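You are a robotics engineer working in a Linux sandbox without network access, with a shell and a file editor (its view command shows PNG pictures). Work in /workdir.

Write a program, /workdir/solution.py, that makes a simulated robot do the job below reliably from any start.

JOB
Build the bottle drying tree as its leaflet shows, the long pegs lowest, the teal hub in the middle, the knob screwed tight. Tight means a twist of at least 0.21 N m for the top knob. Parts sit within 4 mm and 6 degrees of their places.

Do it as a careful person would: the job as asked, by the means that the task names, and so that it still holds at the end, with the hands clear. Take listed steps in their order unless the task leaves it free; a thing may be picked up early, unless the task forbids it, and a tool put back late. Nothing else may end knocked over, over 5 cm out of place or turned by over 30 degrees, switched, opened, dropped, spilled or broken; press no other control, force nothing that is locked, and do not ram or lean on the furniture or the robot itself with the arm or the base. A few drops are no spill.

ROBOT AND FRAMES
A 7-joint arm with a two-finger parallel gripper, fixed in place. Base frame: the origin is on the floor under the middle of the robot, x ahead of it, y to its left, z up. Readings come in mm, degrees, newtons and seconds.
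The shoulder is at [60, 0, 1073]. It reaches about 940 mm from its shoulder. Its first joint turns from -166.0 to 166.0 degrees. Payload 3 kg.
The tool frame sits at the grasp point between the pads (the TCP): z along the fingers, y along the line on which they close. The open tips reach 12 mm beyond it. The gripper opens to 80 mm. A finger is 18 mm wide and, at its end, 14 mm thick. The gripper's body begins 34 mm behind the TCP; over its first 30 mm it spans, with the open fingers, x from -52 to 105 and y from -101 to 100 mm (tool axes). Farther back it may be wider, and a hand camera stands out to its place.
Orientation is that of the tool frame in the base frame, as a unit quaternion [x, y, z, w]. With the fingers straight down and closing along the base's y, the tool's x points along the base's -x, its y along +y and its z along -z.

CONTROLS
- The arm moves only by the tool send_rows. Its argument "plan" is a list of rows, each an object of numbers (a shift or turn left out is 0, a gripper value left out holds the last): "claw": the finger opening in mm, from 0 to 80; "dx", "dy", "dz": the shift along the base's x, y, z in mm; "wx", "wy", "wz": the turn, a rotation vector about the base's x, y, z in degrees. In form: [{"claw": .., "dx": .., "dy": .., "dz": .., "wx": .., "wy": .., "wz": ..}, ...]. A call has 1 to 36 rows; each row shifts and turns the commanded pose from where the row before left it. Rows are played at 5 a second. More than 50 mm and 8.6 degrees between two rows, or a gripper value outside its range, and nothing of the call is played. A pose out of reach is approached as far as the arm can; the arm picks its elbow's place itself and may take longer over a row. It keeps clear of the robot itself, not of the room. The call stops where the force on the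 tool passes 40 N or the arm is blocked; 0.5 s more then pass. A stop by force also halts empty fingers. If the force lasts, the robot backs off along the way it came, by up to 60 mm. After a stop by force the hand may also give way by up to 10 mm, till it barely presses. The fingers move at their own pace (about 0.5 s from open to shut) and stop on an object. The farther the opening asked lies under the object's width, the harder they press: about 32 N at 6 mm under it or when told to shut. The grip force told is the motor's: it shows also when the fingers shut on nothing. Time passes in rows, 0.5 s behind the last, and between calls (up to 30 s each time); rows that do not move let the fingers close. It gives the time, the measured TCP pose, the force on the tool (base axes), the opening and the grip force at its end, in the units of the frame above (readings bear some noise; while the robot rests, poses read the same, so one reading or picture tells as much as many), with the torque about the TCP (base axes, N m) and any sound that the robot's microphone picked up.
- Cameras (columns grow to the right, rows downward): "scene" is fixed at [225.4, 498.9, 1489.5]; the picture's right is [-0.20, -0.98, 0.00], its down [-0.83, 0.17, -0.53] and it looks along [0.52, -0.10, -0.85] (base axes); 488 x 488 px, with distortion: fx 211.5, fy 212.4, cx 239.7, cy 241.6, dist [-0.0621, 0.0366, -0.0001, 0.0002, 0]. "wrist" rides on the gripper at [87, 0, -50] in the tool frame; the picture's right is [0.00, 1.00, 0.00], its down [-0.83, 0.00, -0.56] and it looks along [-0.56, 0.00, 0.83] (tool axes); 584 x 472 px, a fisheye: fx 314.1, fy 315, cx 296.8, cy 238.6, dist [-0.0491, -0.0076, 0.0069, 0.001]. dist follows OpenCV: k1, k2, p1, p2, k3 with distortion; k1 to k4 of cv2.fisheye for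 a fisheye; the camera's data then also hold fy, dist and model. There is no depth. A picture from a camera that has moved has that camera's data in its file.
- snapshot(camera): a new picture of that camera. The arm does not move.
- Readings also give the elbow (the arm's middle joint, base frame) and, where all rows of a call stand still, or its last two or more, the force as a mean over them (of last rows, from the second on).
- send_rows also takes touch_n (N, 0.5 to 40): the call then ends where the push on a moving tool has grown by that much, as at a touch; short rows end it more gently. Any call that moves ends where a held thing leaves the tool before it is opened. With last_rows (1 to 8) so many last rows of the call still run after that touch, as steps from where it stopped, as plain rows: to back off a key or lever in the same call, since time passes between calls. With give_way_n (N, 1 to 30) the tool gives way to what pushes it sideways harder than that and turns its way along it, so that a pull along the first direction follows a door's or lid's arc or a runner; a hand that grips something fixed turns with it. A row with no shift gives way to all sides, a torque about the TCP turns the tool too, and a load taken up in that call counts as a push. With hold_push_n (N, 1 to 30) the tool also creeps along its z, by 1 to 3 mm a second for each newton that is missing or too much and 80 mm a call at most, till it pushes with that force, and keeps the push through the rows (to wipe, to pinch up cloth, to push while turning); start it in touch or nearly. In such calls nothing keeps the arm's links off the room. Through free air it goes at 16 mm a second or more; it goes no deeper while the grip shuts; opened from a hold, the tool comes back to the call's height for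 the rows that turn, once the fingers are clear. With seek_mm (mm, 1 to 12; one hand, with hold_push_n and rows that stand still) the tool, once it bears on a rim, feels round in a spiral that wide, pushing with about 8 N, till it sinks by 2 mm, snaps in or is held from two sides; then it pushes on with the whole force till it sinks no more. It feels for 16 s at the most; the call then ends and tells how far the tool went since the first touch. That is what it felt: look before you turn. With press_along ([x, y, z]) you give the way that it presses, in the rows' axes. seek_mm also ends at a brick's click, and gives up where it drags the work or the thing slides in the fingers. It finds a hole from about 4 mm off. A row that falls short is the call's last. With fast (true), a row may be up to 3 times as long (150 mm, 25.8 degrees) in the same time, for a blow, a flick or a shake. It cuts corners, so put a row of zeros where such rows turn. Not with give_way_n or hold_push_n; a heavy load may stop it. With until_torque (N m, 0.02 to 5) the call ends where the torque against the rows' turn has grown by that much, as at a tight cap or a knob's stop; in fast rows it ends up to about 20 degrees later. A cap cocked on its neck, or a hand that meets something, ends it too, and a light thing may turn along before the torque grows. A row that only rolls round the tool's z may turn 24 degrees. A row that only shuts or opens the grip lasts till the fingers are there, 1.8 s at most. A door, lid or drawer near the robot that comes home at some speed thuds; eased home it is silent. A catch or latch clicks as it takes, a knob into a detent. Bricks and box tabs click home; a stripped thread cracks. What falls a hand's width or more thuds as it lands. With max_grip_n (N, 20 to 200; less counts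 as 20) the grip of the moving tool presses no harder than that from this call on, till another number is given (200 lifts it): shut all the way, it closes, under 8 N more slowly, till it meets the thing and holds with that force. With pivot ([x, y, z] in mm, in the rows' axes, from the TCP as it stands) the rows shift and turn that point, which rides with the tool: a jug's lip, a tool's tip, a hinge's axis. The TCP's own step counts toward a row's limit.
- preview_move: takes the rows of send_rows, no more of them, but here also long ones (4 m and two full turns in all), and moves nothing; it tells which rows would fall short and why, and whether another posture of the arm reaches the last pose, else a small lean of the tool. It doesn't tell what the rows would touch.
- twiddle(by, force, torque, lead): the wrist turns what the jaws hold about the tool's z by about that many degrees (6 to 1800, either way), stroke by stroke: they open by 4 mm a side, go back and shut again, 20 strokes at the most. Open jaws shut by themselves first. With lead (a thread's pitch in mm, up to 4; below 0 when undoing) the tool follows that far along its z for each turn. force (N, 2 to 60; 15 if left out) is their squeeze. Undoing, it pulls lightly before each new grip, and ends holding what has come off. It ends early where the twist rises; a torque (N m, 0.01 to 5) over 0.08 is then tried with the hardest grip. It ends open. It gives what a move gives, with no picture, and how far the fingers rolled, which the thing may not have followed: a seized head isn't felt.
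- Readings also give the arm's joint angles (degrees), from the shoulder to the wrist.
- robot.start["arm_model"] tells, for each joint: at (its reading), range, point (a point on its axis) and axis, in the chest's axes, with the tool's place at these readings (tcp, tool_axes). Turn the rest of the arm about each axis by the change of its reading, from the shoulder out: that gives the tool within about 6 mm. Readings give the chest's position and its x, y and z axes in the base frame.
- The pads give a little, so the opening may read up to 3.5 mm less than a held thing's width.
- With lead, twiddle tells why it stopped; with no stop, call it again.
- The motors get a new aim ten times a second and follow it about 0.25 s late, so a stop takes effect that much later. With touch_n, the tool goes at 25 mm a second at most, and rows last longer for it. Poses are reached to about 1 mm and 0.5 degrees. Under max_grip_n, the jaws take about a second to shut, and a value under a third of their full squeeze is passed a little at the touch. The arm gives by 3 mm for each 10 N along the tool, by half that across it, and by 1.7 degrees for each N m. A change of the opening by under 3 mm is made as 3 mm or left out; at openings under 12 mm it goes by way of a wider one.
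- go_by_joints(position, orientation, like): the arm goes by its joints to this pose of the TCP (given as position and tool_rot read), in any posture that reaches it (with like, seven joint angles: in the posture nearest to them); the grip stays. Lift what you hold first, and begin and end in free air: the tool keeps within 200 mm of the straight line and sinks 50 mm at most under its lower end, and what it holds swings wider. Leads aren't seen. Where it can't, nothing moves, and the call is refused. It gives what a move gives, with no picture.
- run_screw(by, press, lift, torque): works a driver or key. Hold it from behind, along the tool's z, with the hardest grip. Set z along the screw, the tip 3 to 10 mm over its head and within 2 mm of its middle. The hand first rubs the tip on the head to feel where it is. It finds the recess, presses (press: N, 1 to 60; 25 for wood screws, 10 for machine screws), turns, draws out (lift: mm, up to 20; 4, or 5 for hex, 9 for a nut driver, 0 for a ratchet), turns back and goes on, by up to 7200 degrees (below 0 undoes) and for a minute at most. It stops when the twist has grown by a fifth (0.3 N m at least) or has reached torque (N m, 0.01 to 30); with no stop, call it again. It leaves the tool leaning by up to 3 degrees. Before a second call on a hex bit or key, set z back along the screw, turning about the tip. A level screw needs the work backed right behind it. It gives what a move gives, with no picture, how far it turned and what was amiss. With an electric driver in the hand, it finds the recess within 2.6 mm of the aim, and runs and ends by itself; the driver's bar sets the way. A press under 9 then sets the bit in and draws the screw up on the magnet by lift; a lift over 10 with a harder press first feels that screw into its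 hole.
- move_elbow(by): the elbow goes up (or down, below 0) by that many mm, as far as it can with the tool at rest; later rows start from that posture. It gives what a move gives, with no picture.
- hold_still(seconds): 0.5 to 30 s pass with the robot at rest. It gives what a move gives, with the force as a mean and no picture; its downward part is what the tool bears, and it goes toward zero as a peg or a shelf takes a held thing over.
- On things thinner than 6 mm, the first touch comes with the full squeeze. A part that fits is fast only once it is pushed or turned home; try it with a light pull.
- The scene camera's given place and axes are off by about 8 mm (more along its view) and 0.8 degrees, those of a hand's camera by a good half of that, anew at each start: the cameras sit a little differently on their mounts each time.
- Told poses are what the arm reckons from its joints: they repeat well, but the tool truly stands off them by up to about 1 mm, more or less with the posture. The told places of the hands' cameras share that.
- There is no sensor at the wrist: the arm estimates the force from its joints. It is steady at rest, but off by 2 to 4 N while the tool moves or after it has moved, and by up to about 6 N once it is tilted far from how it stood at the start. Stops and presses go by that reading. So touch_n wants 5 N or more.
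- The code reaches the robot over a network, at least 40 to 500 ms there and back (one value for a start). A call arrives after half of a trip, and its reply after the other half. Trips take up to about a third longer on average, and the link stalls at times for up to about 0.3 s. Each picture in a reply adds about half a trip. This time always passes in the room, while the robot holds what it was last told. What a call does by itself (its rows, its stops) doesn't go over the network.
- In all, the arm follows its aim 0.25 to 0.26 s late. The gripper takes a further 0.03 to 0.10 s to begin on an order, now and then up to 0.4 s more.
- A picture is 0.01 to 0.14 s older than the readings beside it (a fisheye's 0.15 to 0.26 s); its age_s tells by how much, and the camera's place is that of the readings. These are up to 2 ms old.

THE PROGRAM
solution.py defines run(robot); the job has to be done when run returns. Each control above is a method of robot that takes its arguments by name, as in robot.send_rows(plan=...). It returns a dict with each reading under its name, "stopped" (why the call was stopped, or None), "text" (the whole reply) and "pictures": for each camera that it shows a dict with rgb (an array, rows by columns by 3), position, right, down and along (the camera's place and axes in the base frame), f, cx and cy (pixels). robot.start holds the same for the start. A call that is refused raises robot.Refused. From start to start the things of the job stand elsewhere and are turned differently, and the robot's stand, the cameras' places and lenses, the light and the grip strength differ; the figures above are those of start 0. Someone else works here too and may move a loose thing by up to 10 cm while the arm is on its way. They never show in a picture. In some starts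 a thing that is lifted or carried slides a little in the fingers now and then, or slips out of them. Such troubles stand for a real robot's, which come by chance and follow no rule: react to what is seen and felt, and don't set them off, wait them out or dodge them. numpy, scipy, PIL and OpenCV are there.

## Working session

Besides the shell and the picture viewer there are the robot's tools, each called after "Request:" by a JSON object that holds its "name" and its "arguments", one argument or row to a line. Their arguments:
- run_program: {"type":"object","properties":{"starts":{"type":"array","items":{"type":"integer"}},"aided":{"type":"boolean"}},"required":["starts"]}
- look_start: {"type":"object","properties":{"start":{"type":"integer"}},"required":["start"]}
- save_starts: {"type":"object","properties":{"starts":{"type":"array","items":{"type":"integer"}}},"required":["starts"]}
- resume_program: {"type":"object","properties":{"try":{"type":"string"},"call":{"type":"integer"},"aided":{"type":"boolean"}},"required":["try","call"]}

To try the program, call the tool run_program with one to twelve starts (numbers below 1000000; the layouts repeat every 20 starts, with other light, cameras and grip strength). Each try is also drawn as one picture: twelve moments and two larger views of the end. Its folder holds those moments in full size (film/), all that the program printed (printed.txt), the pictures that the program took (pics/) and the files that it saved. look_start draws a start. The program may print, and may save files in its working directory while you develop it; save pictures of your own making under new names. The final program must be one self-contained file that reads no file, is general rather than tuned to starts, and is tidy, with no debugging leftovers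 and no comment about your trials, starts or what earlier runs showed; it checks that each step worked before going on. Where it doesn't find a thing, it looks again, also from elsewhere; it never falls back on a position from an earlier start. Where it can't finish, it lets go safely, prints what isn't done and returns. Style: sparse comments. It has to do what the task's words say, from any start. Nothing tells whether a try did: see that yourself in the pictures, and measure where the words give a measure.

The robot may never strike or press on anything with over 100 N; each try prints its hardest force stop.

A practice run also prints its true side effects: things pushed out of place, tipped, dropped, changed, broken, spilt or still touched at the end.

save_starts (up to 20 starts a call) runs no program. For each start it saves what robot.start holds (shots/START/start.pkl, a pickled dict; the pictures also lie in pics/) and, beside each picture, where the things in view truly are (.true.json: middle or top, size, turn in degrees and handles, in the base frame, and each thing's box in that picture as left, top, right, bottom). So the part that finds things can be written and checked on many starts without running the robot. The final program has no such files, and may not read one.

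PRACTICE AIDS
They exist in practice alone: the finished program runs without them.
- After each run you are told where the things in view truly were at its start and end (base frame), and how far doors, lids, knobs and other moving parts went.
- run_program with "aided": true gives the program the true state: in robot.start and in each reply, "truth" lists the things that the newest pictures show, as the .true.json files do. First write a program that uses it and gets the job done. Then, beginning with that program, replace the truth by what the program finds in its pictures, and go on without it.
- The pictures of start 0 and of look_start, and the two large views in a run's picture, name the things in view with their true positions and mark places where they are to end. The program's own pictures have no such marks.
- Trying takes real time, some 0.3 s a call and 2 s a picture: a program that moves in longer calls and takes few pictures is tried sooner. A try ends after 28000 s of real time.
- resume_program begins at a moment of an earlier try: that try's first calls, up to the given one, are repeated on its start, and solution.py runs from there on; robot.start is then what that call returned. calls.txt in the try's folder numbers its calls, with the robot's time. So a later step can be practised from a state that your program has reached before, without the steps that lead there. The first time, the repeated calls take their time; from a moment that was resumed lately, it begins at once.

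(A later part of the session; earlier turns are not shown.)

```bash
cd /workdir && cat src/g_job.py
```

```text
# ---------------------------------------------------------------- looking round

class Lookout:
    """Keeps the room's record in step with what the camera shows."""

    def __init__(self, arm):
        self.arm, self.room, self.board = arm, arm.room, None

    def find_base(self):
        arm, room = self.arm, self.room
        scene, foot = arm.robot.start["pictures"]["scene"], arm.kinematics.shoulder * [1, 1, 0] + BENCH * Z
        aim = scene["position"] + np.multiply(scene["along"], (BENCH - scene["position"][2]) / scene["along"][2])
        for swing, reach in ((0, 600), (20, 640), (-20, 640), (0, 520), (45, 600), (-45, 600)):
            room.origin, room.dish, room.back = None, None, turn((heading(aim - foot) + swing) * Z)[:, 0]
            room.dish = find_dish(arm.look_at(foot + reach * room.back, 420), foot + reach * room.back)
            if room.dish is None:
                continue
            room.origin, room.back = room.dish.at, unit(room.dish.at - foot)
            views = [arm.look_at(room.origin + up * Z, distance, yaw, pitch) for up, distance, yaw, pitch in
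                     ((60, 280, 0, -8), (120, 200, -65, -8), (170, 150, 0, -20), (120, 200, 65, -8), (110, 220, 0, 15))]
            room.dish, quality = calibrate(room.dish, views)
            if quality > 0.5:
                faces = (room.dish.pose @ symmetries("white"))[:, :3, 0]
                room.origin, room.back = room.dish.at, unit(faces[np.argmax(faces @ room.back)] * [1, 1, 0])
                self.board = board_tint(views, room.dish)
                return
            arm.mount[:] = MOUNT
        raise Trouble("the base was not found")

    def follow_tree(self, views):
        """Sets the record to how the tree stands now: the loose base creeps, and each hub has some play on the post."""
        room = self.room
        tree = settle(assembly(room.dish, room.tree[1:]), views, yaws=(-4, 0, 4), reach=7)
        if support(tree, views) < 0.3:
            return self.find_tree_again()
        room.move(room.tree, tree.pose)
        for parts in map(room.tier, range(len(room.hubs))):
            tier, others = assembly(parts[0], parts[1:]), [part for part in room.tree if part not in parts]
            seen = best_of(tier, tier.pose @ spin(np.arange(-6.0, 7)), views, others)[0]
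            seen = fit(seen, views, [0.3, 0.3, 0.1, 0.01, 0.01, 2], (3, 2), others)
            if support(seen, views, others) > 0.3:
                room.move(parts, seen.pose)

    def find_tree_again(self):
        arm, room = self.arm, self.room
        for yaw in (0, -50, 50):
            rim = find_dish(arm.look_at(room.dish.at, 460, yaw), room.dish.at)
            if rim is None:
                continue
            room.move(room.tree, shifted(room.dish.pose, rim.at - room.dish.at))
            views = [arm.look_at(room.dish.at + 110 * Z, 240, side, -8) for side in (-60, 0, 60)]
            tree = settle(assembly(room.dish, room.tree[1:]), views, yaws=range(-45, 45, 5))
            if support(tree, views) > 0.4:
                return room.move(room.tree, tree.pose)
        raise Trouble("the base was not found")

    def drift(self, view):
        """How far the tree, seen from here, stands from its place in the record; None if it isn't there."""
        room, held = self.room, self.arm.held
        tree, others = assembly(room.dish, room.hubs), [*room.pegs.values(), held.placed(view.tool @ held.pose)]
        seen = fit(tree, [view], [2, 2, 0.01, 0.01, 0.01, 0.01], (6, 4, 3, 2, 2), others)
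        return seen.at - tree.at if support(seen, [view], others) > 0.3 else None

    def sight(self, part, views=()):
        """The part as the pictures show it in about that place, or None. On doubt it is looked at from elsewhere."""
        views, others = list(views), self.room.around(part)
        for yaw in (0, -55, 55):
            if yaw or not views:
                views.append(self.arm.look_at(part.middle, 200, yaw, -10))
            seen = refit(part, views, others)
            if is_there(seen, views, self.board, others):
                return seen
        return None

    def missing(self, kind):
        wanted = sum((hub == kind) + 4 * (peg == kind) for hub, peg in TIERS) + (kind == "knob")
        return wanted - sum(part.kind == kind for part in [*self.room.parts, self.arm.held] if part)

    def record(self, part):
        room = self.room
        for level, number in product(range(len(room.hubs)), range(4)):
            peg = seated_peg(level, room.hubs[level], number)
            off = carry(inverse(peg.pose), part.at[None])[0]
            if part.kind == peg.kind and norm(off[:2]) < 6 and off[2] < SOCKET_DEPTH and (level, number) not in room.pegs:
                part.sunk = SOCKET_DEPTH
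                if off[2] < 4:
                    room.pegs[level, number] = peg
                    return
        room.loose.append(part)
        if part.sunk and not part.fallen:
            room.holes = [hole for hole in room.holes if norm(hole.at - part.at) > 15] + [part]

    def search(self, first=False):
        """Finds the parts that are not accounted for, standing or fallen."""
        arm, room, views, tried = self.arm, self.room, [], []
        for number, (back, *angle) in enumerate(((-70, 350, 0, -10), (-30, 300, 40, -20), (-150, 380, -40, -15))):
            latest = [arm.look_at(room.spot(right, back), *angle) for right in (-270, -100, 100, 270)]
            views += latest
            for kind in filter(self.missing, NAME):
                for part in find_standing(kind, latest, room, self.board):
                    part = self.missing(kind) and (part if first else self.sight(part))
                    if part:
                        self.record(part)
            if arm.lost_at is not None and any(map(self.missing, NAME)):
                under = arm.lost_at * [1, 1, 0] + BENCH * Z
                views += [arm.look_at(under, 280, 25 * number + yaw, -25) for yaw in (-70, 20)]
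            if arm.lost_at is not None or number == 2:
                for kind in filter(self.missing, NAME):
                    self.search_fallen(kind, views, tried)
            if not any(map(self.missing, NAME)):
                break
        room.unseen = []

    def search_fallen(self, kind, views, tried):
        arm, room = self.arm, self.room
        grids = [level_grid(room.dish.at, 480 if up < 45 else 130, BENCH + up, 3) for up in range(-6, 200, 12)]
        spots = stray_spots(kind, views, room, self.board, grids, room.origin if arm.lost_at is None else arm.lost_at)
        for spot in [spot for spot in spots if all(was != kind or norm(spot - at) > 30 for was, at in tried)][:4]:
            tried.append((kind, spot))
            close = [arm.look_at(spot, 200, yaw, pitch) for yaw, pitch in ((0, -25), (-60, 0), (60, 0))]
            grids = [level_grid(spot, 45, spot[2] + up, 1.5) for up in range(-30, 31, 3)]
            marks = stray_spots(kind, close, room, self.board, grids, spot)
            part = marks and find_fallen(kind, marks[0], close, self.board, room.parts)
            if part:
                self.record(part)
            if not self.missing(kind):
                return


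# ---------------------------------------------------------------- the job

NUDGES = np.array([[0, 0], [0, 0], [1, 0], [-1, 0], [0, 1], [0, -1], [2, 0], [-2, 0]])
SNUG, TIGHT = 0.15, 0.4


class Job:
    def __init__(self, robot):
        self.robot, self.room = robot, Room()
        self.arm = Arm(robot, self.room)
        self.lookout = Lookout(self.arm)
        self.written_off, self.tree_moved, self.tight = {}, False, False

    # seats

    def hub_seat(self, level):
        height = COLLAR + level * HUB_HEIGHT
        return Seat(TIERS[level][0], shifted(self.room.dish.pose, height * Z), STUD_TOP - height, STUD_TOP - height - 26,
                    slides=True)

    def knob_seat(self):
        height = COLLAR + len(TIERS) * HUB_HEIGHT
        return Seat("knob", shifted(self.room.dish.pose, height * Z), STUD_TOP - height, STUD_TOP - height - 2.4, 1.3)

    def parking(self, kind):
        """A free hole of the rack for a peg, the board for other parts."""
        holes = [hole.pose for hole in self.room.holes
                 if hole.kind == kind and all(norm(part.at - hole.at) > 15 for part in self.room.loose)]
        return Seat(kind, holes, RACK_HEIGHT + 3, RACK_HEIGHT - 12, 1.1) if holes else Rest(kind, self.arm)

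    # handling

    def look_for(self, kind):
        missing = self.lookout.missing
        if missing(kind) > self.written_off.get(kind, 0) or all(part.kind != kind for part in self.room.loose):
            self.lookout.search()
            self.written_off = {other: missing(other) for other in NAME}

    def stock(self, kind):
        """The loose parts of a kind; those that have gone missing are searched for."""
        self.look_for(kind)
        parts = [part for part in self.room.loose if part.kind == kind]
        if not parts:
            raise Trouble(f"no {NAME[kind]} was found")
        return parts

    def take(self, part, place, grip):
        arm, room, kind = self.arm, self.room, part.kind
        arm.travel(backed(place @ grip), open_width(kind))
        seen = self.lookout.sight(part, [arm.view()])
        if seen is None:
            room.loose = [other for other in room.loose if other is not part and not (part.sunk and other.kind == kind)]
            room.holes = [hole for hole in room.holes if hole is not part]
            raise Trouble(f"the {NAME[kind]} was no longer where it had been")
        part.pose = place if part.fallen else seen.pose @ inverse(part.pose) @ place
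        goal = part.pose @ grip
        if max(apart(arm.tool, backed(goal))) > 15:
            arm.travel(backed(goal), open_width(kind))
        room.loose.remove(part)
        arm.move(backed(goal, 40), goal, step=5, touch_n=14)
        if apart(arm.tool, goal)[0] < 3.5:
            arm.grip(0)
        if abs(arm.gap - WIDTH[kind]) > 4:
            arm.lost_at = part.middle
            arm.shunned.append(goal)
            self.let_go(kind)
            raise Trouble(f"the fingers missed the {NAME[kind]}")
        arm.held = Part(kind, inverse(arm.tool) @ part.pose)
        arm.move(shifted(arm.tool, LIFT * (part.axis if part.sunk else Z)), step=12)
        self.check_hand(part.fallen)

    def fetch(self, seats):
        """Takes up a part for one of the seats, after setting it aside if need be. Returns that seat."""
        arm, kind = self.arm, seats[0].kind
        for _ in range(7):
            parts = self.stock(kind)
            fallen = [part for part in parts if part.fallen]
            if fallen and self.set_aside(fallen, self.parking(kind)):
                continue
            plan = choose(arm, fallen or [part for part in parts if norm(part.at - self.room.dish.at) < 165], seats)
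            if not plan and fallen and (kind in PEGS and self.set_aside(fallen, Rest(kind, arm)) or self.push(fallen[0])):
                continue
            plan = plan or choose(arm, parts, seats)
            if plan:
                self.take(*plan[2:])
                return plan[1]
            if not self.set_aside(parts, self.parking(kind)) and (parts[0].sunk or not self.push(parts[0])):
                break
        raise Trouble(f"there is no way to take a {NAME[kind]} to its place")

    def check_hand(self, may_swing=False):
        """Looks how the held part sits in the fingers."""
        view = self.arm.view()
        self.arm.held = find_in_hand(self.arm.held, view, self.lookout.board, may_swing) or self.arm.held
        return view

    def bring(self, seat):
        """Carries the held part to over its seat. Returns its pose when home, and the heights to hover and let go at."""
        arm = self.arm
        for _ in range(3):
            grip = inverse(arm.held.pose)
            homes, heights, q, cost = seat.ways_in(arm, grip)
            best = np.argmin(cost + 0.03 * abs(q - arm.joints).sum(1))
            if np.isinf(cost[best]):
                raise Trouble(f"the {NAME[seat.kind]} could not be put in as it was held")
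            arm.travel(shifted(homes[best] @ grip, heights[best, 0] * seat.axis))
            view = self.check_hand()
            if max(apart(grip, inverse(arm.held.pose))) < 4:
                break
        drift = self.lookout.drift(view) if seat.places[0, 2, 3] > BENCH + 10 else 0 * Z
        if drift is None:
            self.tree_moved = True
            raise Trouble("the base was no longer where it had been")
        return shifted(homes[best], drift), *heights[best]

    def put(self, seat):
        """Brings the held part into the seat and keeps hold of it. Returns its pose when home."""
        arm = self.arm

        def go(level, **options):
            return arm.move(shifted(aim, level * seat.axis) @ inverse(arm.held.pose), **options)

        def height():
            return ((arm.tool @ arm.held.pose)[:3, 3] - aim[:3, 3]) @ seat.axis

        for nudge in NUDGES * seat.play:
            home, hover, stop = self.bring(seat)
            aim = shifted(home, nudge @ [np.cross(arm.tool[:3, 1], seat.axis), arm.tool[:3, 1]])
            if not go(seat.entry + 3, step=4, touch_n=10):
                go(stop or -6, step=2, touch_n=10)
            if abs(height() - stop) > 3:
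                self.check_hand()
            if stop + 3 < height() < seat.inside and seat.kind != "knob":
                go(stop or -3, step=2, touch_n=20)
            if -4.5 < height() < seat.inside:
                return home
            go(hover, step=8)
        arm.shunned.append(home @ inverse(arm.held.pose))
        raise Trouble(f"the {NAME[seat.kind]} would not go in")

    def let_go(self, kind):
        arm, self.arm.held = self.arm, None
        arm.grip(open_width(kind) + 8)
        arm.move(backed(arm.tool))

    def set_down(self, seat):
        part = Part(seat.kind, self.put(seat), 0 if isinstance(seat, Rest) else RACK_HEIGHT)
        self.let_go(seat.kind)
        if part.fallen:
            self.arm.lost_at = part.middle
        else:
            self.lookout.record(part)

    def set_aside(self, parts, seat):
        """Moves one of the parts to that seat, where it is easier to take. Returns whether that could be done."""
        plan = choose(self.arm, parts, [seat])
        if plan:
            self.take(*plan[2:])
            self.set_down(plan[1])
        return bool(plan)

    def push(self, part):
        """Slides a part out of a tight spot with the shut fingers. Returns whether that could be done."""
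        arm, plan = self.arm, choose_push(self.arm, part)
        if plan:
            start, way = plan
            arm.grip(0)
            arm.travel(backed(start))
            self.room.loose.remove(part)
            arm.lost_at = part.middle + way
            if arm.move(start, step=4, touch_n=10) or arm.move(shifted(start, way + 12 * unit(way)), step=3, touch_n=12):
                arm.shunned.append(start)
            arm.move(backed(arm.tool))
        return bool(plan)

    def empty_hand(self):
        arm = self.arm
        for seat_for in (self.parking, lambda kind: Rest(kind, self.arm)):
            if arm.held:
                with suppress(Trouble):
                    self.set_down(seat_for(arm.held.kind))
        if arm.held:
            with suppress(Trouble):
                arm.move(shifted(arm.tool, (BENCH - arm.held.placed(arm.tool @ arm.held.pose).lowest) * Z), step=4, touch_n=8)
                arm.lost_at = arm.tool[:3, 3]
                self.let_go(arm.held.kind)

    def stand_clear(self):
        with suppress(Trouble, self.robot.Refused):
            self.arm.grip(min(self.arm.gap + 20, 80))
            self.arm.move(backed(self.arm.tool), shifted(backed(self.arm.tool), 80 * Z), step=8, touch_n=15)

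    # steps

    def mount_hub(self, level):
        lookout, seat = self.lookout, self.hub_seat(level)
        hub = lookout.missing(seat.kind) and lookout.sight(Part(seat.kind, seat.places[0]))
        if not hub:
            self.fetch([seat])
            self.put(seat)
            self.let_go(seat.kind)
            hub = lookout.sight(Part(seat.kind, seat.places[0]), [self.arm.view()])
        if not hub or abs(hub.at[2] - seat.places[0, 2, 3]) > 3.5:
            self.arm.lost_at = self.room.dish.at
            raise Trouble(f"the {NAME[seat.kind]} is not down on the post")
        self.room.hubs.append(hub.placed(upright(hub.pose, seat.places[0, :3, 3])))

    def make_room(self):
        """Moves away the parts from which the growing tree would keep the hand."""
        for tiers, seat in enumerate([self.hub_seat(1), self.hub_seat(2), self.knob_seat()], 1):
            parts = self.stock(seat.kind)
            with self.room.foreseen(tiers):
                plan = choose(self.arm, parts, [seat])
                easy = plan and ways_to_take(self.arm, plan[2], plan[4])[2].min() < 45
            if not easy:
                self.set_aside(parts, self.parking(seat.kind))

    def square_hub(self, level):
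        """Turns a hub to the middle of its play on the post, by the peg that the hand holds in it."""
        arm, room = self.arm, self.room
        askew = turn_of(room.hubs[level].pose[:3, :3] @ room.dish.pose[:3, :3].T)[2]
        if abs(askew) > 1.2:
            arm.move(turned_about(room.dish.at, -(askew + np.sign(askew)) * Z) @ arm.tool, step=1, touch_n=12)
            room.move(room.tier(level), room.hubs[level].pose @ spin(-askew))

    def mount_peg(self, level):
        arm, room = self.arm, self.room
        hub, kind = room.hubs[level], TIERS[level][1]
        self.look_for(kind)
        if not self.open_sockets(level):
            return
        seats = {Seat(kind, hub.pose @ socket_pose(hub.kind, number), SOCKET_DEPTH, SOCKET_DEPTH - 12): number
                 for number in range(4) if (level, number) not in room.pegs}
        seat = self.fetch(list(seats))
        self.put(seat)
        self.square_hub(level)
        self.let_go(kind)
        view = arm.view()
        if not self.check_peg(level, seats[seat], [view]):
            raise Trouble(f"the {NAME[kind]} did not stay home in its socket")
        room.move(room.tier(level), upright(refit(hub, [view], room.around(hub)).pose, hub.at))

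    def check_peg(self, level, number, views):
        """Whether the socket holds its peg; the record is set to what is seen."""
        room, peg = self.room, seated_peg(level, self.room.hubs[level], number)
        room.pegs.pop((level, number), None)
        seen = self.lookout.sight(peg, views)
        if seen and (seen.at - peg.at) @ peg.axis > 3:
            seen = self.lookout.sight(peg, views + [self.arm.look_at(peg.middle, 200, yaw, -10) for yaw in (-55, 55)])
        if seen is None:
            self.arm.lost_at = peg.middle
            room.unseen.append(peg)
        elif (seen.at - peg.at) @ peg.axis > 4:
            room.loose.append(seen)
        else:
            room.pegs[level, number] = peg
        return (level, number) in room.pegs

    def reach_knob(self, depth):
        """Puts the open fingers round the knob on the post, with room for the wrist to turn."""
        arm, knob = self.arm, self.room.knob
        tools = pose(fingers_down(np.arange(0.0, 360, 15)), knob.top - depth * Z)
        stations = [tools, turned_about(knob.at, -45 * Z) @ tools]
        q, cost = effort(arm, stations, open_width("knob"), [knob])
        goal = tools[np.argmin(cost + 0.1 * abs(q - arm.joints).sum(1))]
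        if apart(arm.tool, goal)[0] > 15:
            arm.travel(backed(goal), open_width("knob"))
        if arm.move(goal, step=4, touch_n=14):
            raise Trouble("something is in the way to the knob")

    def tighten(self):
        """The last turn, pressing down so that the loose base stays put. Returns whether the twist was felt."""
        arm = self.arm
        self.reach_knob(6)
        arm.grip(0)
        arm.follow(np.array([arm.tool] * 6), hold_push_n=9)
        turns = turned_about(self.room.knob.at, np.outer(np.arange(1, 25) * -1.5, Z))
        stopped = arm.follow(turns @ arm.tool, hold_push_n=9, until_torque=TIGHT)
        arm.follow(shifted(arm.tool, (0 if stopped else 3) * Z)[None], open_width("knob"))
        return "torque" in str(stopped)

    def mount_knob(self):
        arm, room, seat = self.arm, self.room, self.knob_seat()
        if not room.knob:
            self.fetch([seat])
            self.put(seat)
            room.knob, arm.held = Part("knob", arm.tool @ arm.held.pose), None
        pressed = False
        for _ in range(7):
            if arm.gap > WIDTH["knob"] + 6:
                self.reach_knob(7.5)
            before = arm.tool[2, 3]
            reply = arm.read(self.robot.twiddle(by=1800, force=20, torque=SNUG, lead=THREAD_LEAD))
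            room.knob.pose = shifted(room.knob.pose, (arm.tool[2, 3] - before) * Z)
            view = arm.view()
            self.lookout.follow_tree([view])
            room.knob = self.lookout.sight(room.knob, [view])
            if room.knob is None:
                arm.lost_at = room.dish.at
                raise Trouble("the knob came off the post")
            if "twist" in str(reply["stopped"]) and room.knob.at[2] < seat.places[0, 2, 3] + 2.5:
                self.tight = pressed and abs(reply["fingers rolled"]) < 120 or self.tighten()
                if self.tight:
                    return self.let_go("knob")
                pressed = True
        self.let_go("knob")
        raise Trouble("the knob did not come tight")

    def inspect(self):
        views = [self.arm.look_at(self.room.dish.at + 130 * Z, 270, yaw, -15) for yaw in (-55, 55, 0)]
        self.lookout.follow_tree(views)
        for level, number in list(self.room.pegs):
            self.check_peg(level, number, views)

    def attempt(self, step, *arguments):
        """Runs a step, and again after trouble, until the same trouble keeps coming back."""
        troubles = []
        while True:
            try:
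                if self.tree_moved:
                    self.lookout.find_tree_again()
                    self.tree_moved = False
                return step(*arguments)
            except (Trouble, self.robot.Refused) as trouble:
                troubles.append(str(trouble))
                self.empty_hand()
                if len(troubles) == 8 or troubles.count(troubles[-1]) == 3:
                    raise Trouble(troubles[-1]) from None

    def open_sockets(self, level):
        return 4 - sum(tier == level for tier, _ in self.room.pegs)

    def left_to_do(self):
        left = []
        for level, (hub, peg) in enumerate(TIERS):
            left += [f"the {NAME[hub]} of tier {level + 1}"] * (level >= len(self.room.hubs))
            left += [f"{self.open_sockets(level)} of the {NAME[peg]}s of tier {level + 1}"] * bool(self.open_sockets(level))
        return left + ["screwing the knob tight"] * (not self.tight)

    def build(self):
        self.attempt(self.lookout.find_base)
        self.attempt(self.lookout.search, True)
        for _ in range(3):
            for level in range(len(TIERS)):
                if level == len(self.room.hubs):
                    self.attempt(self.mount_hub, level)
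                    if level == 0:
                        with suppress(Trouble):
                            self.attempt(self.make_room)
                while self.open_sockets(level):
                    self.attempt(self.mount_peg, level)
            if not self.tight:
                self.attempt(self.mount_knob)
            self.attempt(self.inspect)
            if not self.left_to_do():
                return
        raise Trouble("pegs keep coming out")


def run(robot):
    job = Job(robot)
    try:
        job.build()
        print("The drying tree is built and its knob is tight.")
    except Trouble as trouble:
        job.stand_clear()
        print(f"Stopped: {trouble}. Not done: {', '.join(job.left_to_do()) or 'the last look at the tree'}.")
```

```bash
cd /workdir && cat src/a_base.py src/b_shapes.py
```

```text
"""Builds the bottle drying tree: hubs onto the post, pegs into their sockets, the knob screwed tight.

Lengths are mm and angles degrees. Poses are 4 x 4 matrices; a part's origin is the middle of its foot
and its z runs along its axis.
"""
from contextlib import contextmanager, suppress
from itertools import product

import cv2
import numpy as np
from scipy.spatial.distance import cdist
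from scipy.spatial.transform import Rotation

X, Y, Z = np.eye(3)

BENCH = 762.0
HUB_RADIUS, HUB_HEIGHT, BORE = 18.0, 52.0, 7.5
SOCKET_LEAN, SOCKET_DEPTH, SOCKET_OUTER, SOCKET_INNER = 35.0, 24.0, 9.5, 7.3
SOCKET_MOUTH = np.array([39.25, 0.0, 31.0])
PEG_RADIUS, CAP_RADIUS, CAP_LENGTH = 6.0, 6.5, 14.0
KNOB_RADIUS, KNOB_HEIGHT, THREAD_LEAD = 15.0, 22.0, 1.25
DISH_RADIUS, DISH_HEIGHT, COLLAR, POST, POST_HEIGHT, STUD_TOP = 90.0, 20.0, 22.0, 7.0, 173.0, 190.0
RACK_HEIGHT = 25.0
LENGTH = {"white": HUB_HEIGHT, "teal": HUB_HEIGHT, "long": 125.0, "short": 90.0, "knob": KNOB_HEIGHT, "dish": STUD_TOP}
WIDTH = {"white": 2 * HUB_RADIUS, "teal": 2 * HUB_RADIUS, "long": 2 * PEG_RADIUS, "short": 2 * PEG_RADIUS,
         "knob": 2 * KNOB_RADIUS}
HUBS, PEGS = ("white", "teal"), ("long", "short")
NAME = {"white": "white hub", "teal": "teal hub", "long": "long peg", "short": "short peg", "knob": "knob"}
TIERS = ("white", "long"), ("teal", "short"), ("white", "short")


class Trouble(Exception):
    """A step did not work out."""


# ---------------------------------------------------------------- geometry

def unit(v):
    v = np.asarray(v, float)
    return v / (np.linalg.norm(v, axis=-1, keepdims=True) + 1e-12)


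def norm(v):
    return np.linalg.norm(v, axis=-1)


def turn(vector):
    return Rotation.from_rotvec(np.radians(vector)).as_matrix()


def turn_of(matrix):
    return np.degrees(Rotation.from_matrix(matrix).as_rotvec())


def pose(rot=np.eye(3), at=(0, 0, 0)):
    rot, at = np.asarray(rot, float), np.asarray(at, float)
    out = np.zeros(np.broadcast_shapes(rot.shape[:-2], at.shape[:-1]) + (4, 4))
    out[..., :3, :3], out[..., :3, 3], out[..., 3, 3] = rot, at, 1
    return out


def inverse(t):
    rot = np.swapaxes(t[..., :3, :3], -1, -2)
    return pose(rot, -(rot @ t[..., :3, 3:])[..., 0])


def carry(t, points):
    return points @ np.swapaxes(t[..., :3, :3], -1, -2) + t[..., None, :3, 3]


def shifted(t, by):
    return pose(t[..., :3, :3], t[..., :3, 3] + by)


def spin(angle):
    return pose(turn(np.multiply.outer(angle, Z)))


def turned_about(point, vector):
    return pose(at=point) @ pose(turn(vector)) @ pose(at=-point)


def angle_between(a, b):
    return np.degrees(np.arccos(np.clip(np.sum(unit(a) * unit(b), -1), -1, 1)))


def heading(v):
    return np.degrees(np.arctan2(v[..., 1], v[..., 0]))


def upright(t, at):
    return shifted(spin(heading(t[:3, 0])), at)


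def along(axis, at=(0, 0, 0)):
    axis = unit(axis)
    side = unit(np.cross(Y if abs(axis[1]) < 0.9 else X, axis))
    return pose(np.column_stack([side, np.cross(axis, side), axis]), at)


def fingers_down(yaw, pitch=0.0):
    """The tool's axes with its camera facing the heading yaw and the fingers tipped that way by pitch."""
    return turn(np.multiply.outer(yaw, Z)) @ turn(np.multiply.outer(180 - np.asarray(pitch, float), Y))


def between(a, b, shares):
    shares = np.asarray(shares, float)[:, None]
    rot = turn(shares * turn_of(b[:3, :3] @ a[:3, :3].T)) @ a[:3, :3]
    return pose(rot, a[:3, 3] + shares * (b[:3, 3] - a[:3, 3]))


def apart(a, b):
    return norm(a[:3, 3] - b[:3, 3]), norm(turn_of(a[:3, :3] @ b[:3, :3].T))


class Kinematics:
    """Joint angles for tool poses, with the elbow kept high."""

    # Balls that cover the forearm, which bulges to one side of the wrist: sideways, toward the elbow, radius.
    FOREARM = np.array([[0, 0, 68], [45, 0, 66], [82, 0, 68], [90, 60, 56], [78, 130, 56], [35, 195, 66], [0, 240, 70]])

    def __init__(self, start):
        model = start["arm_model"]
        chest = pose(np.array(start["chest axes"]).T, start["chest position"])
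        self.zero = np.array(model["at"])
        self.low, self.high = np.array(model["range"]).T
        self.points = carry(chest, np.array(model["point"]))
        self.axes = unit(np.array(model["axis"]) @ chest[:3, :3].T)
        self.tool = pose(Rotation.from_quat(start["tool_rot"]).as_matrix(), start["position"])
        self.shoulder = self.points[0]

    def forward(self, q):
        t, points, axes = pose(at=np.zeros((len(q), 3))), [], []
        for i, (point, axis) in enumerate(zip(self.points, self.axes)):
            points.append(carry(t, point[None])[:, 0])
            axes.append(t[:, :3, :3] @ axis)
            rot = turn(np.outer(q[:, i] - self.zero[i], axis))
            t = t @ pose(rot, point - rot @ point)
        return t @ self.tool, np.stack(points, 1), np.stack(axes, 1)

    def forearm(self, q):
        _, points, axes = self.forward(q)
        return points[:, 5:6] + self.FOREARM[:, :1] * axes[:, 5:6] - self.FOREARM[:, 1:2] * axes[:, 4:5]

    def seed(self, tools):
        wrist = tools[:, :3, 3] - 207 * tools[:, :3, 2] - self.shoulder
        q = np.tile([0.0, 10, 0, 115, 0, 55, 0], (len(tools), 1))
        q[:, 0] = heading(wrist)
        facing = self.forward(q)[0]
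        relative = Rotation.from_matrix(np.swapaxes(facing[:, :3, :3], 1, 2) @ tools[:, :3, :3]).as_quat()
        roll = np.degrees(2 * np.arctan2(relative[:, 2], relative[:, 3]))
        middle = (self.low[6] + self.high[6]) / 2
        q[:, 6] = (roll - middle + 180) % 360 - 180 + middle
        return q

    def solve(self, tools, q=None, rounds=22):
        """Joint angles, and how many degrees they keep from a limit or an awkward posture (< 0: no good)."""
        q = self.seed(tools) if q is None else np.array(q, float)
        free = [0, 1, 3, 4, 5, 6]
        for _ in range(rounds):
            now, points, axes = self.forward(q)
            miss = np.c_[tools[:, :3, 3] - now[:, :3, 3],
                         np.radians(turn_of(tools[:, :3, :3] @ np.swapaxes(now[:, :3, :3], 1, 2))) * 300]
            jac = np.concatenate([np.cross(axes, now[:, None, :3, 3] - points), axes * 300], 2)[:, free]
            step = np.linalg.solve(jac @ np.swapaxes(jac, 1, 2) + 150 * np.eye(6), jac @ miss[..., None])[..., 0]
            step = np.degrees(step)
            q[:, free] += step / np.maximum(1, abs(step).max(1, keepdims=True) / 20)
        spare = np.minimum(q - self.low, self.high - q).min(1)
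        spare = np.min([spare - 8, q[:, 3] - 42, q[:, 5] - 16, 115 - abs(q[:, 4])], axis=0)
        return q, np.where(norm(miss) < 3, spare, -90.0)


# ---------------------------------------------------------------- shapes

def ring(centre, axis, radius):
    count = int(np.clip(2.5 * radius, 16, 72))
    around = (np.arange(count)[:, None] + 0.5) * 2 * np.pi / count
    x, y = along(axis)[:3, :2].T
    return centre + radius * (np.cos(around) * x + np.sin(around) * y), np.cos(around) * y - np.sin(around) * x


def line(a, b, step=2.5):
    count = int(np.clip(norm(b - a) / step, 3, 36))
    return a + np.outer(np.linspace(0, 1, count + 2)[1:-1], b - a), np.tile(unit(b - a), (count, 1))


def corners(half, z):
    return np.array([[half, half, z], [-half, half, z], [-half, -half, z], [half, -half, z]])


def square(half, z):
    points = corners(half, z)
    return [line(points[i - 1], points[i], 2) for i in range(4)]


def joined(curves):
    return tuple(np.concatenate(column) for column in zip(*curves))


def socket_pose(kind, number):
    """Where a peg sits when it is home in that socket, in the hub's frame."""
    lean = turn(SOCKET_LEAN * Y)
    return spin(90.0 * number + 45 * (kind == "teal")) @ pose(lean, SOCKET_MOUTH - SOCKET_DEPTH * lean[:, 2])


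class Shape:
    """A part's sharp edges, its round bodies (rods: two ends, two radii) and balls that cover it."""

    def __init__(self, edges, rods, solids=(), balls=None):
        self.edges, self.rods = joined(edges), rods
        self.solids = [(a, b, min(radii)) for a, b, *radii in rods] + list(solids)
        self.balls = self.beads(self.solids) if balls is None else balls
        self.hull = np.vstack([0 * Z] + [ring(end, b - a, r)[0] for a, b, *radii in rods for end, r in zip((a, b), radii)])

    @staticmethod
    def beads(solids):
        return np.array([[*at, r] for a, b, r in solids if norm(b - a) > 0.7 * r for inset in [0.5 * r * unit(b - a)]
                         for at in np.linspace(a + inset, b - inset, int(norm(b - a) / r) + 1)])

    def outline(self, eye):
        curves = [self.edges]
        for a, b, at_a, at_b in self.rods:
            axis = unit(b - a)
            height = (eye - a) @ axis
            out = eye - a - axis * height
            near = (at_a + (at_b - at_a) * height / norm(b - a)) / norm(out)
            for side in (1, -1) if abs(near) < 1 else ():
                way = near * unit(out) + side * np.sqrt(1 - near ** 2) * np.cross(axis, unit(out))
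                curves.append(line(a + at_a * way, b + at_b * way))
        return joined(curves)


def turned_shape(profile):
    """A round part from its (radius, height) profile."""
    rods = [(z0 * Z, z1 * Z, r0, r1) for (r0, z0), (r1, z1) in zip(profile, profile[1:]) if z1 > z0]
    return Shape([ring(z * Z, Z, r) for r, z in profile], rods)


def hub_shape(kind):
    edges = [ring(HUB_HEIGHT * Z, Z, HUB_RADIUS), *square(BORE, HUB_HEIGHT)]
    rods = [(0 * Z, HUB_HEIGHT * Z, HUB_RADIUS, HUB_RADIUS)]
    for number in range(4):
        _, _, axis, foot = socket_pose(kind, number)[:3].T
        mouth = foot + SOCKET_DEPTH * axis
        edges += [ring(mouth, axis, SOCKET_OUTER), ring(mouth, axis, SOCKET_INNER)]
        rods.append((foot, mouth, SOCKET_OUTER, SOCKET_OUTER))
    return Shape(edges, rods)


def peg_shape(kind):
    top = LENGTH[kind]
    return turned_shape([(PEG_RADIUS - 1.5, 0), (PEG_RADIUS, 2), (PEG_RADIUS, top - CAP_LENGTH),
                         (CAP_RADIUS, top - CAP_LENGTH), (CAP_RADIUS, top - 4), (3.8, top)])


def knob_shape():
    shape = turned_shape([(KNOB_RADIUS, 2.8), (KNOB_RADIUS + 0.7, 14), (12.8, KNOB_HEIGHT - 2)])
    shape.edges = joined([ring(2.8 * Z, Z, KNOB_RADIUS), ring(2.8 * Z, Z, 4.5), ring((KNOB_HEIGHT - 2) * Z, Z, 12.8)])
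    shape.balls = np.array([[0, 0, KNOB_HEIGHT / 2, KNOB_RADIUS + 1]])
    return shape


def dish_shape():
    edges = [ring(DISH_HEIGHT * Z, Z, DISH_RADIUS), ring(DISH_HEIGHT * Z, Z, DISH_RADIUS - 5), ring(COLLAR * Z, Z, 18.5),
             ring(STUD_TOP * Z, Z, 3), *square(POST, POST_HEIGHT), *square(4.5, POST_HEIGHT + 3),
             *map(line, corners(POST, COLLAR), corners(POST, POST_HEIGHT))]
    stud = ((POST_HEIGHT + 3) * Z, (STUD_TOP - 1) * Z, 4.0, 4.0)
    rim = ring(10 * Z, Z, DISH_RADIUS - 9)[0][::2]
    balls = np.r_[np.c_[rim, np.full(len(rim), 11)], Shape.beads([(0 * Z, POST_HEIGHT * Z, 10.0), stud[:3]])]
    return Shape(edges, [stud], [(0 * Z, POST_HEIGHT * Z, POST)], balls)


SHAPES = {"dish": dish_shape(), "knob": knob_shape(), **{k: hub_shape(k) for k in HUBS}, **{k: peg_shape(k) for k in PEGS}}


def hand_boxes(opening):
    """Fingers (the first four), body, side box, camera and its strut as [low corner, high corner] in tool axes."""
    half = opening / 2
    fingers = [[[-9, half, -10], [9, half + 14, 12]], [[-10, half + 2, -34], [10, half + 26, -10]]]
    mirrored = [[[a[0], -b[1], a[2]], [b[0], -a[1], b[2]]] for a, b in fingers]
    body = [[[-22, -101, -60], [22, 101, -34]], [[-32, -101, -110], [32, 101, -60]], [[-53, -24, -90], [-22, 24, -42]]]
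    return np.array(fingers + mirrored + body + [[[76, -20, -86], [114, 20, -42]], [[32, -9, -102], [90, 9, -60]]], float)


class Part:
    """A thing at a pose; sunk is how much of its foot is hidden in a hole."""

    def __init__(self, kind, place, sunk=0.0, shape=None):
        self.kind, self.pose, self.sunk, self.shape = kind, place, sunk, shape or SHAPES[kind]

    def placed(self, place):
        return Part(self.kind, place, self.sunk, self.shape)

    @property
    def at(self):
        return self.pose[:3, 3]

    @property
    def axis(self):
        return self.pose[:3, 2]

    @property
    def top(self):
        return self.at + LENGTH[self.kind] * self.axis

    @property
    def middle(self):
        return (self.at + self.top) / 2

    @property
    def tilt(self):
        return angle_between(self.axis, Z)

    @property
    def lowest(self):
        return carry(self.pose, self.shape.hull)[..., 2].min(-1)

    @property
    def fallen(self):
        return bool(self.tilt > 8 or abs(self.at[2] - BENCH) > 3)

    def balls(self):
        return np.c_[carry(self.pose, self.shape.balls[:, :3]), self.shape.balls[:, 3]]

    def covers(self, points, eye, margin):
        """Which of the points lie behind this part, grown by the margin, as seen from the eye."""
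        back = inverse(self.pose)
        points, eye = carry(back, points), carry(back, eye[None])[0]
        ray, hidden = eye - points, np.zeros(len(points), bool)
        for a, b, radius in self.shape.solids:
            axis = unit(b - a)
            height, climb = (points - a) @ axis, ray @ axis + 1e-9
            start, run = points - a - np.outer(height, axis), ray - np.outer(climb, axis)
            size, mid = np.sum(run * run, 1) + 1e-9, -np.sum(start * run, 1)
            root = np.sqrt(np.maximum(mid ** 2 - size * (np.sum(start * start, 1) - (radius + margin) ** 2), 0))
            ends = np.sort([(-margin - height) / climb, (norm(b - a) + margin - height) / climb], axis=0)
            enter = np.maximum(np.maximum((mid - root) / size, ends[0]), 0)
            hidden |= np.minimum(np.minimum((mid + root) / size, ends[1]), 1) > enter
        return hidden


def seated_peg(level, hub, number):
    """A peg as it rests in its socket, sagging a little."""
    sag = turned_about(SOCKET_DEPTH * Z, 3 * Y)
    return Part(TIERS[level][1], hub.pose @ socket_pose(hub.kind, number) @ sag, SOCKET_DEPTH)


def assembly(base, parts):
    """The base and the parts on it as one rigid thing."""
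    edges, rods, solids = [], [], []
    for part in [base, *parts]:
        place = inverse(base.pose) @ part.pose
        edges.append((carry(place, part.shape.edges[0]), part.shape.edges[1] @ place[:3, :3].T))
        rods += [(*carry(place, np.array(rod[:2])), *rod[2:]) for rod in part.shape.rods]
        solids += [(*carry(place, np.array(solid[:2])), solid[2]) for solid in part.shape.solids[len(part.shape.rods):]]
    return Part(base.kind, base.pose, shape=Shape(edges, rods, solids))
```

```bash
cd /workdir && cat src/c_vision.py src/d_arm.py
```

```text
# ---------------------------------------------------------------- pictures

MOUNT = pose(Rotation.from_euler("ZXY", [90, -34.2, 0], degrees=True).as_matrix(), [86.3, 0, -51.1])


def sample(image, pixels):
    flat = pixels.reshape(-1, 2).astype(np.float32)
    grid = np.resize(flat, (len(flat) // 1000 + 1, 1000, 2))
    values = cv2.remap(image, grid, None, cv2.INTER_LINEAR, borderMode=cv2.BORDER_REPLICATE)
    return values.reshape(-1, *image.shape[2:])[:len(flat)].reshape(*pixels.shape[:-1], *image.shape[2:])


def edge_field(image, floor):
    """Edge directions as doubled angles; the length runs from 0 (flat) to 1 (a clear edge)."""
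    gx, gy = (cv2.Scharr(image, cv2.CV_32F, *order, scale=1 / 32) for order in ((1, 0), (0, 1)))
    power = np.sum(gx * gx + gy * gy, -1, keepdims=True)
    return np.stack([np.sum(gx * gx - gy * gy, -1), np.sum(2 * gx * gy, -1)], -1) / (power + floor ** 2)


class View:
    """A picture of the wrist camera. The mount (camera in the tool frame) is shared by all views."""

    def __init__(self, picture, position, opening, mount):
        axes = Rotation.from_matrix(np.column_stack([picture[k] for k in ("right", "down", "along")])).as_matrix()
        self.tool, self.mount = pose(axes @ MOUNT[:3, :3].T, position), mount
        self.focal, self.centre = np.array([picture["f"], picture["fy"]]), np.array([picture["cx"], picture["cy"]])
        self.lens = np.r_[np.array(picture["dist"])[3::-1], 1]
        self.boxes = hand_boxes(opening + 3)[:5]
        self.image = cv2.GaussianBlur(np.asarray(picture["rgb"], np.float32), (0, 0), 0.7)
        self.logs = np.log(self.image + 25)
        self.size = np.array(self.image.shape[1::-1])
        self.grain = max(np.percentile(norm(np.diff(self.logs[40:300, 100:-100], axis=1)), 35), 0.004)
        self.fields = {0: edge_field(self.logs, 2 * self.grain)}

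    @property
    def camera(self):
        return self.tool @ self.mount

    @property
    def eye(self):
        return self.camera[:3, 3]

    def project(self, points):
        local = (points - self.eye) @ self.camera[:3, :3]
        off = norm(local[..., :2])[..., None] + 1e-9
        angle = np.minimum(np.arctan2(off, local[..., 2:]), 1.5)
        return self.centre + self.focal * local[..., :2] / off * angle * np.polyval(self.lens, angle ** 2)

    def rays(self, pixels):
        flat = (pixels - self.centre) / self.focal
        angle = bent = norm(flat)[..., None]
        for _ in range(5):
            angle = bent / np.polyval(self.lens, angle ** 2)
        return np.concatenate([unit(flat) * np.sin(angle), np.cos(angle)], -1) @ self.camera[:3, :3].T

    def sees(self, points, others=()):
        pixels = self.project(points)
        seen = np.all((pixels > 4) & (pixels < self.size - 5), -1) & (norm(pixels - self.centre) < 322)
        eye = self.mount[:3, 3]
        ray = carry(inverse(self.tool), points) - eye + 1e-9
        for box in self.boxes:
            low, high = (box[0] - eye) / ray, (box[1] - eye) / ray
            enter, leave = np.minimum(low, high).max(1), np.maximum(low, high).min(1)
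            seen &= ~((enter < leave) & (leave > 0) & (enter < 0.985))
        for part in others:
            seen &= ~part.covers(points, self.eye, 1.0)
        return seen

    def mask(self, balls):
        """A picture that is 0 where the balls show and 1 elsewhere."""
        mask = np.ones(self.image.shape[:2], np.float32)
        sizes = 1.15 * self.focal[0] * (balls[:, 3] + 3) / norm(balls[:, :3] - self.eye)
        for pixel, size in zip(self.project(balls[:, :3]).astype(int).tolist(), sizes):
            cv2.circle(mask, pixel, int(size), 0, -1)
        return mask

    def outline(self, part, others=()):
        points, tangents = part.shape.outline(carry(inverse(part.pose), self.eye[None])[0])
        bare = points[:, 2] >= part.sunk - 0.01
        points, tangents = carry(part.pose, points), tangents @ part.pose[:3, :3].T
        seen = bare & self.sees(points, others) & ~part.covers(points, self.eye, -0.3)
        return points[seen], tangents[seen]

    def trace(self, points, tangents):
        pixels = self.project(points)
        return pixels, unit(self.project(points + 0.1 * tangents) - pixels)[..., ::-1] * [1, -1]

    def match(self, points, tangents, blur=0):
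        """For each point of an outline: near 1 where the picture has an edge that runs the same way."""
        pixels, normal = self.trace(points, tangents)
        if blur not in self.fields:
            self.fields[blur] = cv2.GaussianBlur(self.fields[0], (0, 0), blur)
        field = sample(self.fields[blur], pixels)
        x, y = np.moveaxis(normal, -1, 0)
        return field[..., 0] * (x * x - y * y) + field[..., 1] * 2 * x * y

    def nearest_edges(self, points, tangents, reach):
        """The way across each outline point, how far (pixels) the edge lies that way, and a weight."""
        pixels, normal = self.trace(points, tangents)
        steps = np.arange(-reach - 1, reach + 1.01, 0.5)
        across = pixels[:, None] + normal[:, None] * steps[:, None]
        sideways = normal[:, None, ::-1] * [1, -1]
        profile = np.mean([sample(self.image, across + k * sideways) for k in (-1.2, 0, 1.2)], axis=0)
        slope = norm((profile[:, 2:] - profile[:, :-2]) / (profile.mean(1, keepdims=True) + 25))
        left, mid, right, steps = slope[:, :-2], slope[:, 1:-1], slope[:, 2:], steps[2:-2]
        merit = (mid >= left) * (mid > right) * np.sqrt(mid) * np.exp(-0.6 * (steps / reach) ** 2)
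        rows, best = np.arange(len(points)), merit.argmax(1)
        left, mid, right = left[rows, best], mid[rows, best], right[rows, best]
        offset = steps[best] + 0.25 * np.clip((left - right) / np.minimum(left - 2 * mid + right, -1e-9), -2, 2)
        return normal, offset, np.clip((mid / self.grain - 1) / 3, 0, 1) * (merit[rows, best] > 0)

    def tint(self, points):
        """Log ratios red to green and blue to green."""
        colour = np.log(sample(self.image, self.project(points)) + 6)
        return colour[..., [0, 2]] - colour[..., [1]]


def support(part, views, others=()):
    """How well the pictures bear out the part's outline, from 0 to 1."""
    marks = np.concatenate([view.match(*view.outline(part, others)) for view in views])
    return marks.sum() / max(len(marks), 25)


def nudged(frame, change):
    return frame @ pose(turn(change[3:]), change[:3])


def fit(part, views, slack, reaches, others=(), frame=None, expected=None, mount_slack=None):
    """The part moved onto the pictures' edges.

    slack says how far it may shift along and turn about the axes of frame (its own, if none is given) from
    the expected pose. With mount_slack the camera's mount is corrected as well.
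    """
    expected = part.pose if expected is None else expected
    frame = expected if frame is None else frame
    inner, mount = inverse(frame) @ expected, views[0].mount.copy()
    offset = inverse(frame) @ part.pose @ inverse(inner)
    change = np.r_[offset[:3, 3], turn_of(offset[:3, :3]), np.zeros(6)]
    prior = np.diag(1 / np.r_[slack, mount_slack or [1e-4] * 6] ** 2)
    for reach in reaches:
        moved = nudged(frame, change[:6])
        part, rows = part.placed(moved @ inner), []
        for view in views:
            points, tangents = view.outline(part, others)
            if len(points) < 5:
                continue
            normal, miss, weight = view.nearest_edges(points, tangents, reach)
            pixels, camera = view.project(points), view.camera[:3, :3]
            pull = np.stack([np.sum((view.project(points + 0.01 * e) - pixels) * normal, 1) for e in (X, Y, Z)], 1) * 100
            rows.append((np.c_[pull @ frame[:3, :3], np.radians(np.cross(points - moved[:3, 3], pull)) @ frame[:3, :3],
                               -pull @ camera, -np.radians(np.cross(points - view.eye, pull)) @ camera], miss, weight))
        if not rows:
            break
        jac, miss, weight = joined(rows)
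        step = np.zeros(12)
        for share in (0.6, 0.4, 0.3, 0.2, 0.2):
            trust = weight / (1 + ((miss - jac @ step) / max(share * reach, 0.4)) ** 2)
            step = np.linalg.solve(prior + jac.T @ (jac * trust[:, None]), jac.T @ (trust * miss) - prior @ change)
        change += step
        if mount_slack:
            views[0].mount[:] = nudged(mount, change[6:])
    return part.placed(nudged(frame, change[:6]) @ inner)


# ---------------------------------------------------------------- moving

class Room:
    """The things on the bench. origin is where the base first stood; back points from there to the leaflet."""

    def __init__(self):
        self.origin = self.back = self.dish = self.knob = None
        self.loose, self.hubs, self.pegs = [], [], {}
        self.holes, self.planned, self.unseen = [], [], []

    @property
    def tree(self):
        return [part for part in (self.dish, *self.hubs, *self.pegs.values(), self.knob) if part]

    @property
    def parts(self):
        return self.tree + self.loose + self.planned

    def tier(self, level):
        return [self.hubs[level]] + [peg for (tier, _), peg in self.pegs.items() if tier == level]

    @staticmethod
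    def move(parts, place):
        """Moves the parts as one, so that the first of them gets that pose."""
        change = place @ inverse(parts[0].pose)
        for part in parts:
            part.pose = change @ part.pose

    @contextmanager
    def foreseen(self, tiers):
        """For the time being, counts that many tiers as built."""
        for level, (kind, _) in enumerate(TIERS[:tiers]):
            hub = Part(kind, shifted(self.dish.pose, (COLLAR + level * HUB_HEIGHT) * Z))
            self.planned += [hub] + [seated_peg(level, hub, number) for number in range(4)]
        try:
            yield
        finally:
            self.planned = []

    def around(self, part):
        return [other for other in self.parts if other is not part and norm(other.at - part.at) < 190]

    def spot(self, right, back):
        return self.origin + right * np.cross(self.back, Z) + back * self.back

    def height_over(self, points, floor):
        """Distance above the floor level and in front of the leaflet, which leans behind the dish."""
        if self.origin is None:
            return points[..., 2] - BENCH - STUD_TOP - 20
        offset = points - self.origin
        leaflet = (118 - offset @ self.back) * 0.87 + offset[..., 2] * 0.49
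        return np.minimum(offset[..., 2] - floor, leaflet)

    def balls(self, skip=()):
        racks = np.reshape([[*(hole.at + 10 * Z), 26] for hole in self.holes], (-1, 4))
        return np.vstack([racks] + [part.balls() for part in self.parts + self.unseen if part not in skip])

    def clearance(self, tools, forearm, opening, held=None, skip=()):
        """Free room round hand, forearm and the held part (given in tool axes) at each pose; at most 40."""
        boxes, balls = hand_boxes(opening), self.balls(skip)
        tips = np.array([[x, y, z] for box in boxes for x in box[:, 0] for y in box[:, 1] for z in box[:, 2]])
        free = self.height_over(carry(tools, tips), np.repeat([-14] * 4 + [5] * 5, 8)).min(1)
        round_bits = [(carry(tools, np.outer([-135, -175, -215], Z)), np.array([52, 55, 58])),
                      (forearm, Kinematics.FOREARM[:, 2])]
        if held:
            round_bits.append((carry(tools, held.balls()[:, :3]), held.balls()[:, 3]))
        for centres, radii in round_bits:
            free = np.minimum(free, (self.height_over(centres, 0) - radii).min(1))
            for centre, radius in zip(np.swapaxes(centres, 0, 1), radii):
                free = np.minimum(free, (cdist(centre, balls[:, :3]) - balls[:, 3] - radius).min(1, initial=40))
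        near = cdist(tools[:, :3, 3], balls[:, :3]).min(0) < 220
        local = carry(inverse(tools), balls[near, :3]).astype(np.float32)
        for low, high in boxes.astype(np.float32):
            outside = np.maximum(np.maximum(low - local, local - high), 0)
            free = np.minimum(free, (np.sqrt(np.einsum("...i,...i", outside, outside)) - balls[near, 3]).min(1, initial=40))
        return free


class Arm:
    def __init__(self, robot, room):
        self.robot, self.room, self.kinematics = robot, room, Kinematics(robot.start)
        self.mount = MOUNT.copy()
        self.held, self.lost_at, self.wary, self.shunned = None, None, False, []
        self.read(robot.start)

    def read(self, reply):
        self.reply = reply
        self.tool = pose(Rotation.from_quat(reply["tool_rot"]).as_matrix(), reply["position"])
        self.gap, self.joints = reply["finger_gap"], np.array(reply["joint angles"])
        if self.held and self.gap < WIDTH[self.held.kind] - 6:
            kind, self.held, self.lost_at = self.held.kind, None, self.tool[:3, 3]
            raise Trouble(f"the {NAME[kind]} slipped out of the fingers")
        return reply

    def view(self):
        picture = self.robot.snapshot(camera="wrist")["pictures"]["wrist"]
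        view = View(picture, self.tool[:3, 3], self.gap, self.mount)
        self.tool = view.tool
        return view

    def rate(self, tools, opening, held=None, skip=(), q=None):
        """Joint angles, spare degrees and clearance for each pose."""
        q, spare = self.kinematics.solve(tools, q)
        free, good = np.full(len(tools), -50.0), spare > 0
        if good.any():
            free[good] = self.room.clearance(tools[good], self.kinematics.forearm(q[good]), opening, held, skip)
        return q, spare, free

    def follow(self, path, claw=None, **options):
        """Plays the poses as rows. Returns why it stopped, or None."""
        before = np.concatenate([self.tool[None], path[:-1]])
        moves = np.c_[path[:, :3, 3] - before[:, :3, 3], turn_of(path[:, :3, :3] @ np.swapaxes(before[:, :3, :3], 1, 2))]
        rows = [dict(zip(("dx", "dy", "dz", "wx", "wy", "wz"), move.tolist())) for move in moves]
        if claw is not None:
            rows[0]["claw"] = float(claw)
        for first in range(0, len(rows), 36):
            if self.read(self.robot.send_rows(plan=rows[first:first + 36], **options))["stopped"]:
                return self.reply["stopped"]
        return None

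    @staticmethod
    def paced(path, step):
        """The way through these poses in rows that start and end gently."""
        cost = np.cumsum([0] + [max(d / step, a / 7, 1e-6) for d, a in map(apart, path, path[1:])])
        count = int(cost[-1]) + 1
        speed = np.minimum(1, np.minimum(np.arange(count + 2) + 1, np.arange(count + 2, 0, -1)) / 2.5)
        marks = np.interp(np.cumsum(speed) / speed.sum() * cost[-1], cost, np.arange(len(path)))
        legs = np.minimum(marks.astype(int), len(path) - 2)
        return np.array([between(path[i], path[i + 1], [m - i])[0] for i, m in zip(legs, marks)] + [path[-1]])

    def move(self, *goals, step=25, claw=None, **options):
        return self.follow(self.paced([self.tool, *goals], step), claw, **options)

    def grip(self, opening, **options):
        self.follow(self.tool[None], opening, **options)

    def route(self, goal, opening):
        """The lowest way to the goal that keeps clear of everything, or else the roomiest."""
        best, shares, stops = (-np.inf, None), np.linspace(0, 1, 30), np.array([self.tool, goal])
        outward = (stops[:, :3, 3] - (self.room.dish.at if self.room.dish else 0)) * [1, 1, 0]
        outward = unit(outward) * (norm(outward) < 230)[:, None]
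        rises = (0, 50, 100, 150, 200, 260, 330)[3 * self.wary:]
        for out, rise, draw_in, straight in product((0, 70), rises, (0, 0.15), (True, False)[not self.held:]):
            bends, heights = shifted(stops, out * outward), stops[:, 2, 3]
            ends = shifted(bends, np.outer(np.maximum(heights.min() + rise - heights, 0), Z)
                           + draw_in * (self.kinematics.shoulder - bends[:, :3, 3]) * [1, 1, 0])
            q = self.kinematics.seed(ends)
            q[0] = self.joints * [1, 1, 0, 1, 1, 1, 1]
            q = self.kinematics.solve(ends, q)[0]
            swing = q[0] + np.outer(shares, q[1] - q[0])
            up, down = (np.concatenate([between(stop, bend, shares[:-1:8]), between(bend, end, shares[:-1:3])])
                        for stop, bend, end in zip(stops, bends, ends))
            across = self.kinematics.forward(swing)[0]
            if straight:
                across[:, :3, 3] = np.linspace(*ends[:, :3, 3], len(shares))
            path = np.concatenate([up, across, down[::-1]])
            q, spare = self.kinematics.solve(path, np.r_[[q[0]] * len(up), swing, [q[1]] * len(down)], 8)
            free = self.room.clearance(path, self.kinematics.forearm(q), opening, self.held)
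            wanted = np.minimum(25, np.min([free[i] - 1 + 0.15 * norm(path[:, :3, 3] - path[i, :3, 3]) for i in (0, -1)], 0))
            merit = min((free - wanted).min(), (spare - min(spare[0], spare[-1], 0) + 3).min())
            if merit >= 0:
                return path
            best = max(best, (merit, path), key=lambda pair: pair[0])
        if best[0] < -12:
            raise Trouble("no clear way for the arm")
        return best[1]

    def travel(self, goal, claw=None):
        if abs(self.joints[2]) > 20:
            self.read(self.robot.move_elbow(by=150))
        path = self.route(goal, self.gap if claw is None else max(claw, self.gap))
        stopped = self.follow(self.paced(list(path), 32), claw)
        if not stopped and apart(self.tool, goal)[0] > 2:
            stopped = self.move(goal)
        self.wary = bool(stopped) or max(apart(self.tool, goal)) > 5
        if self.wary:
            raise Trouble("the arm was held up on its way")

    def look_at(self, target, distance, yaw=0.0, pitch=0.0):
        """A view of the target from about that direction; at yaw 0 the camera faces the back of the bench."""
        wishes = np.array([(y, p, d) for y in range(-90, 91, 15) for p in range(-45, 31, 7) for d in (1, 1.2, 1.5)], float)
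        rot = fingers_down(heading(self.room.back) + yaw + wishes[:, 0], pitch + 3 + wishes[:, 1])
        tools = pose(rot, target - rot @ self.mount[:3, 3] - distance * wishes[:, 2:] * (rot @ self.mount[:3, 2]))
        _, spare, free = self.rate(tools, 80, self.held)
        cost = abs(wishes[:, 0]) / 2 + abs(wishes[:, 1] + 3) + 50 * wishes[:, 2] + np.maximum(12 - spare, 0)
        cost[(spare < 0) | (free < 20)] = np.inf
        if np.isinf(cost.min()):
            raise Trouble("no place to look from")
        self.travel(tools[cost.argmin()], None if self.held else 80)
        return self.view()
```

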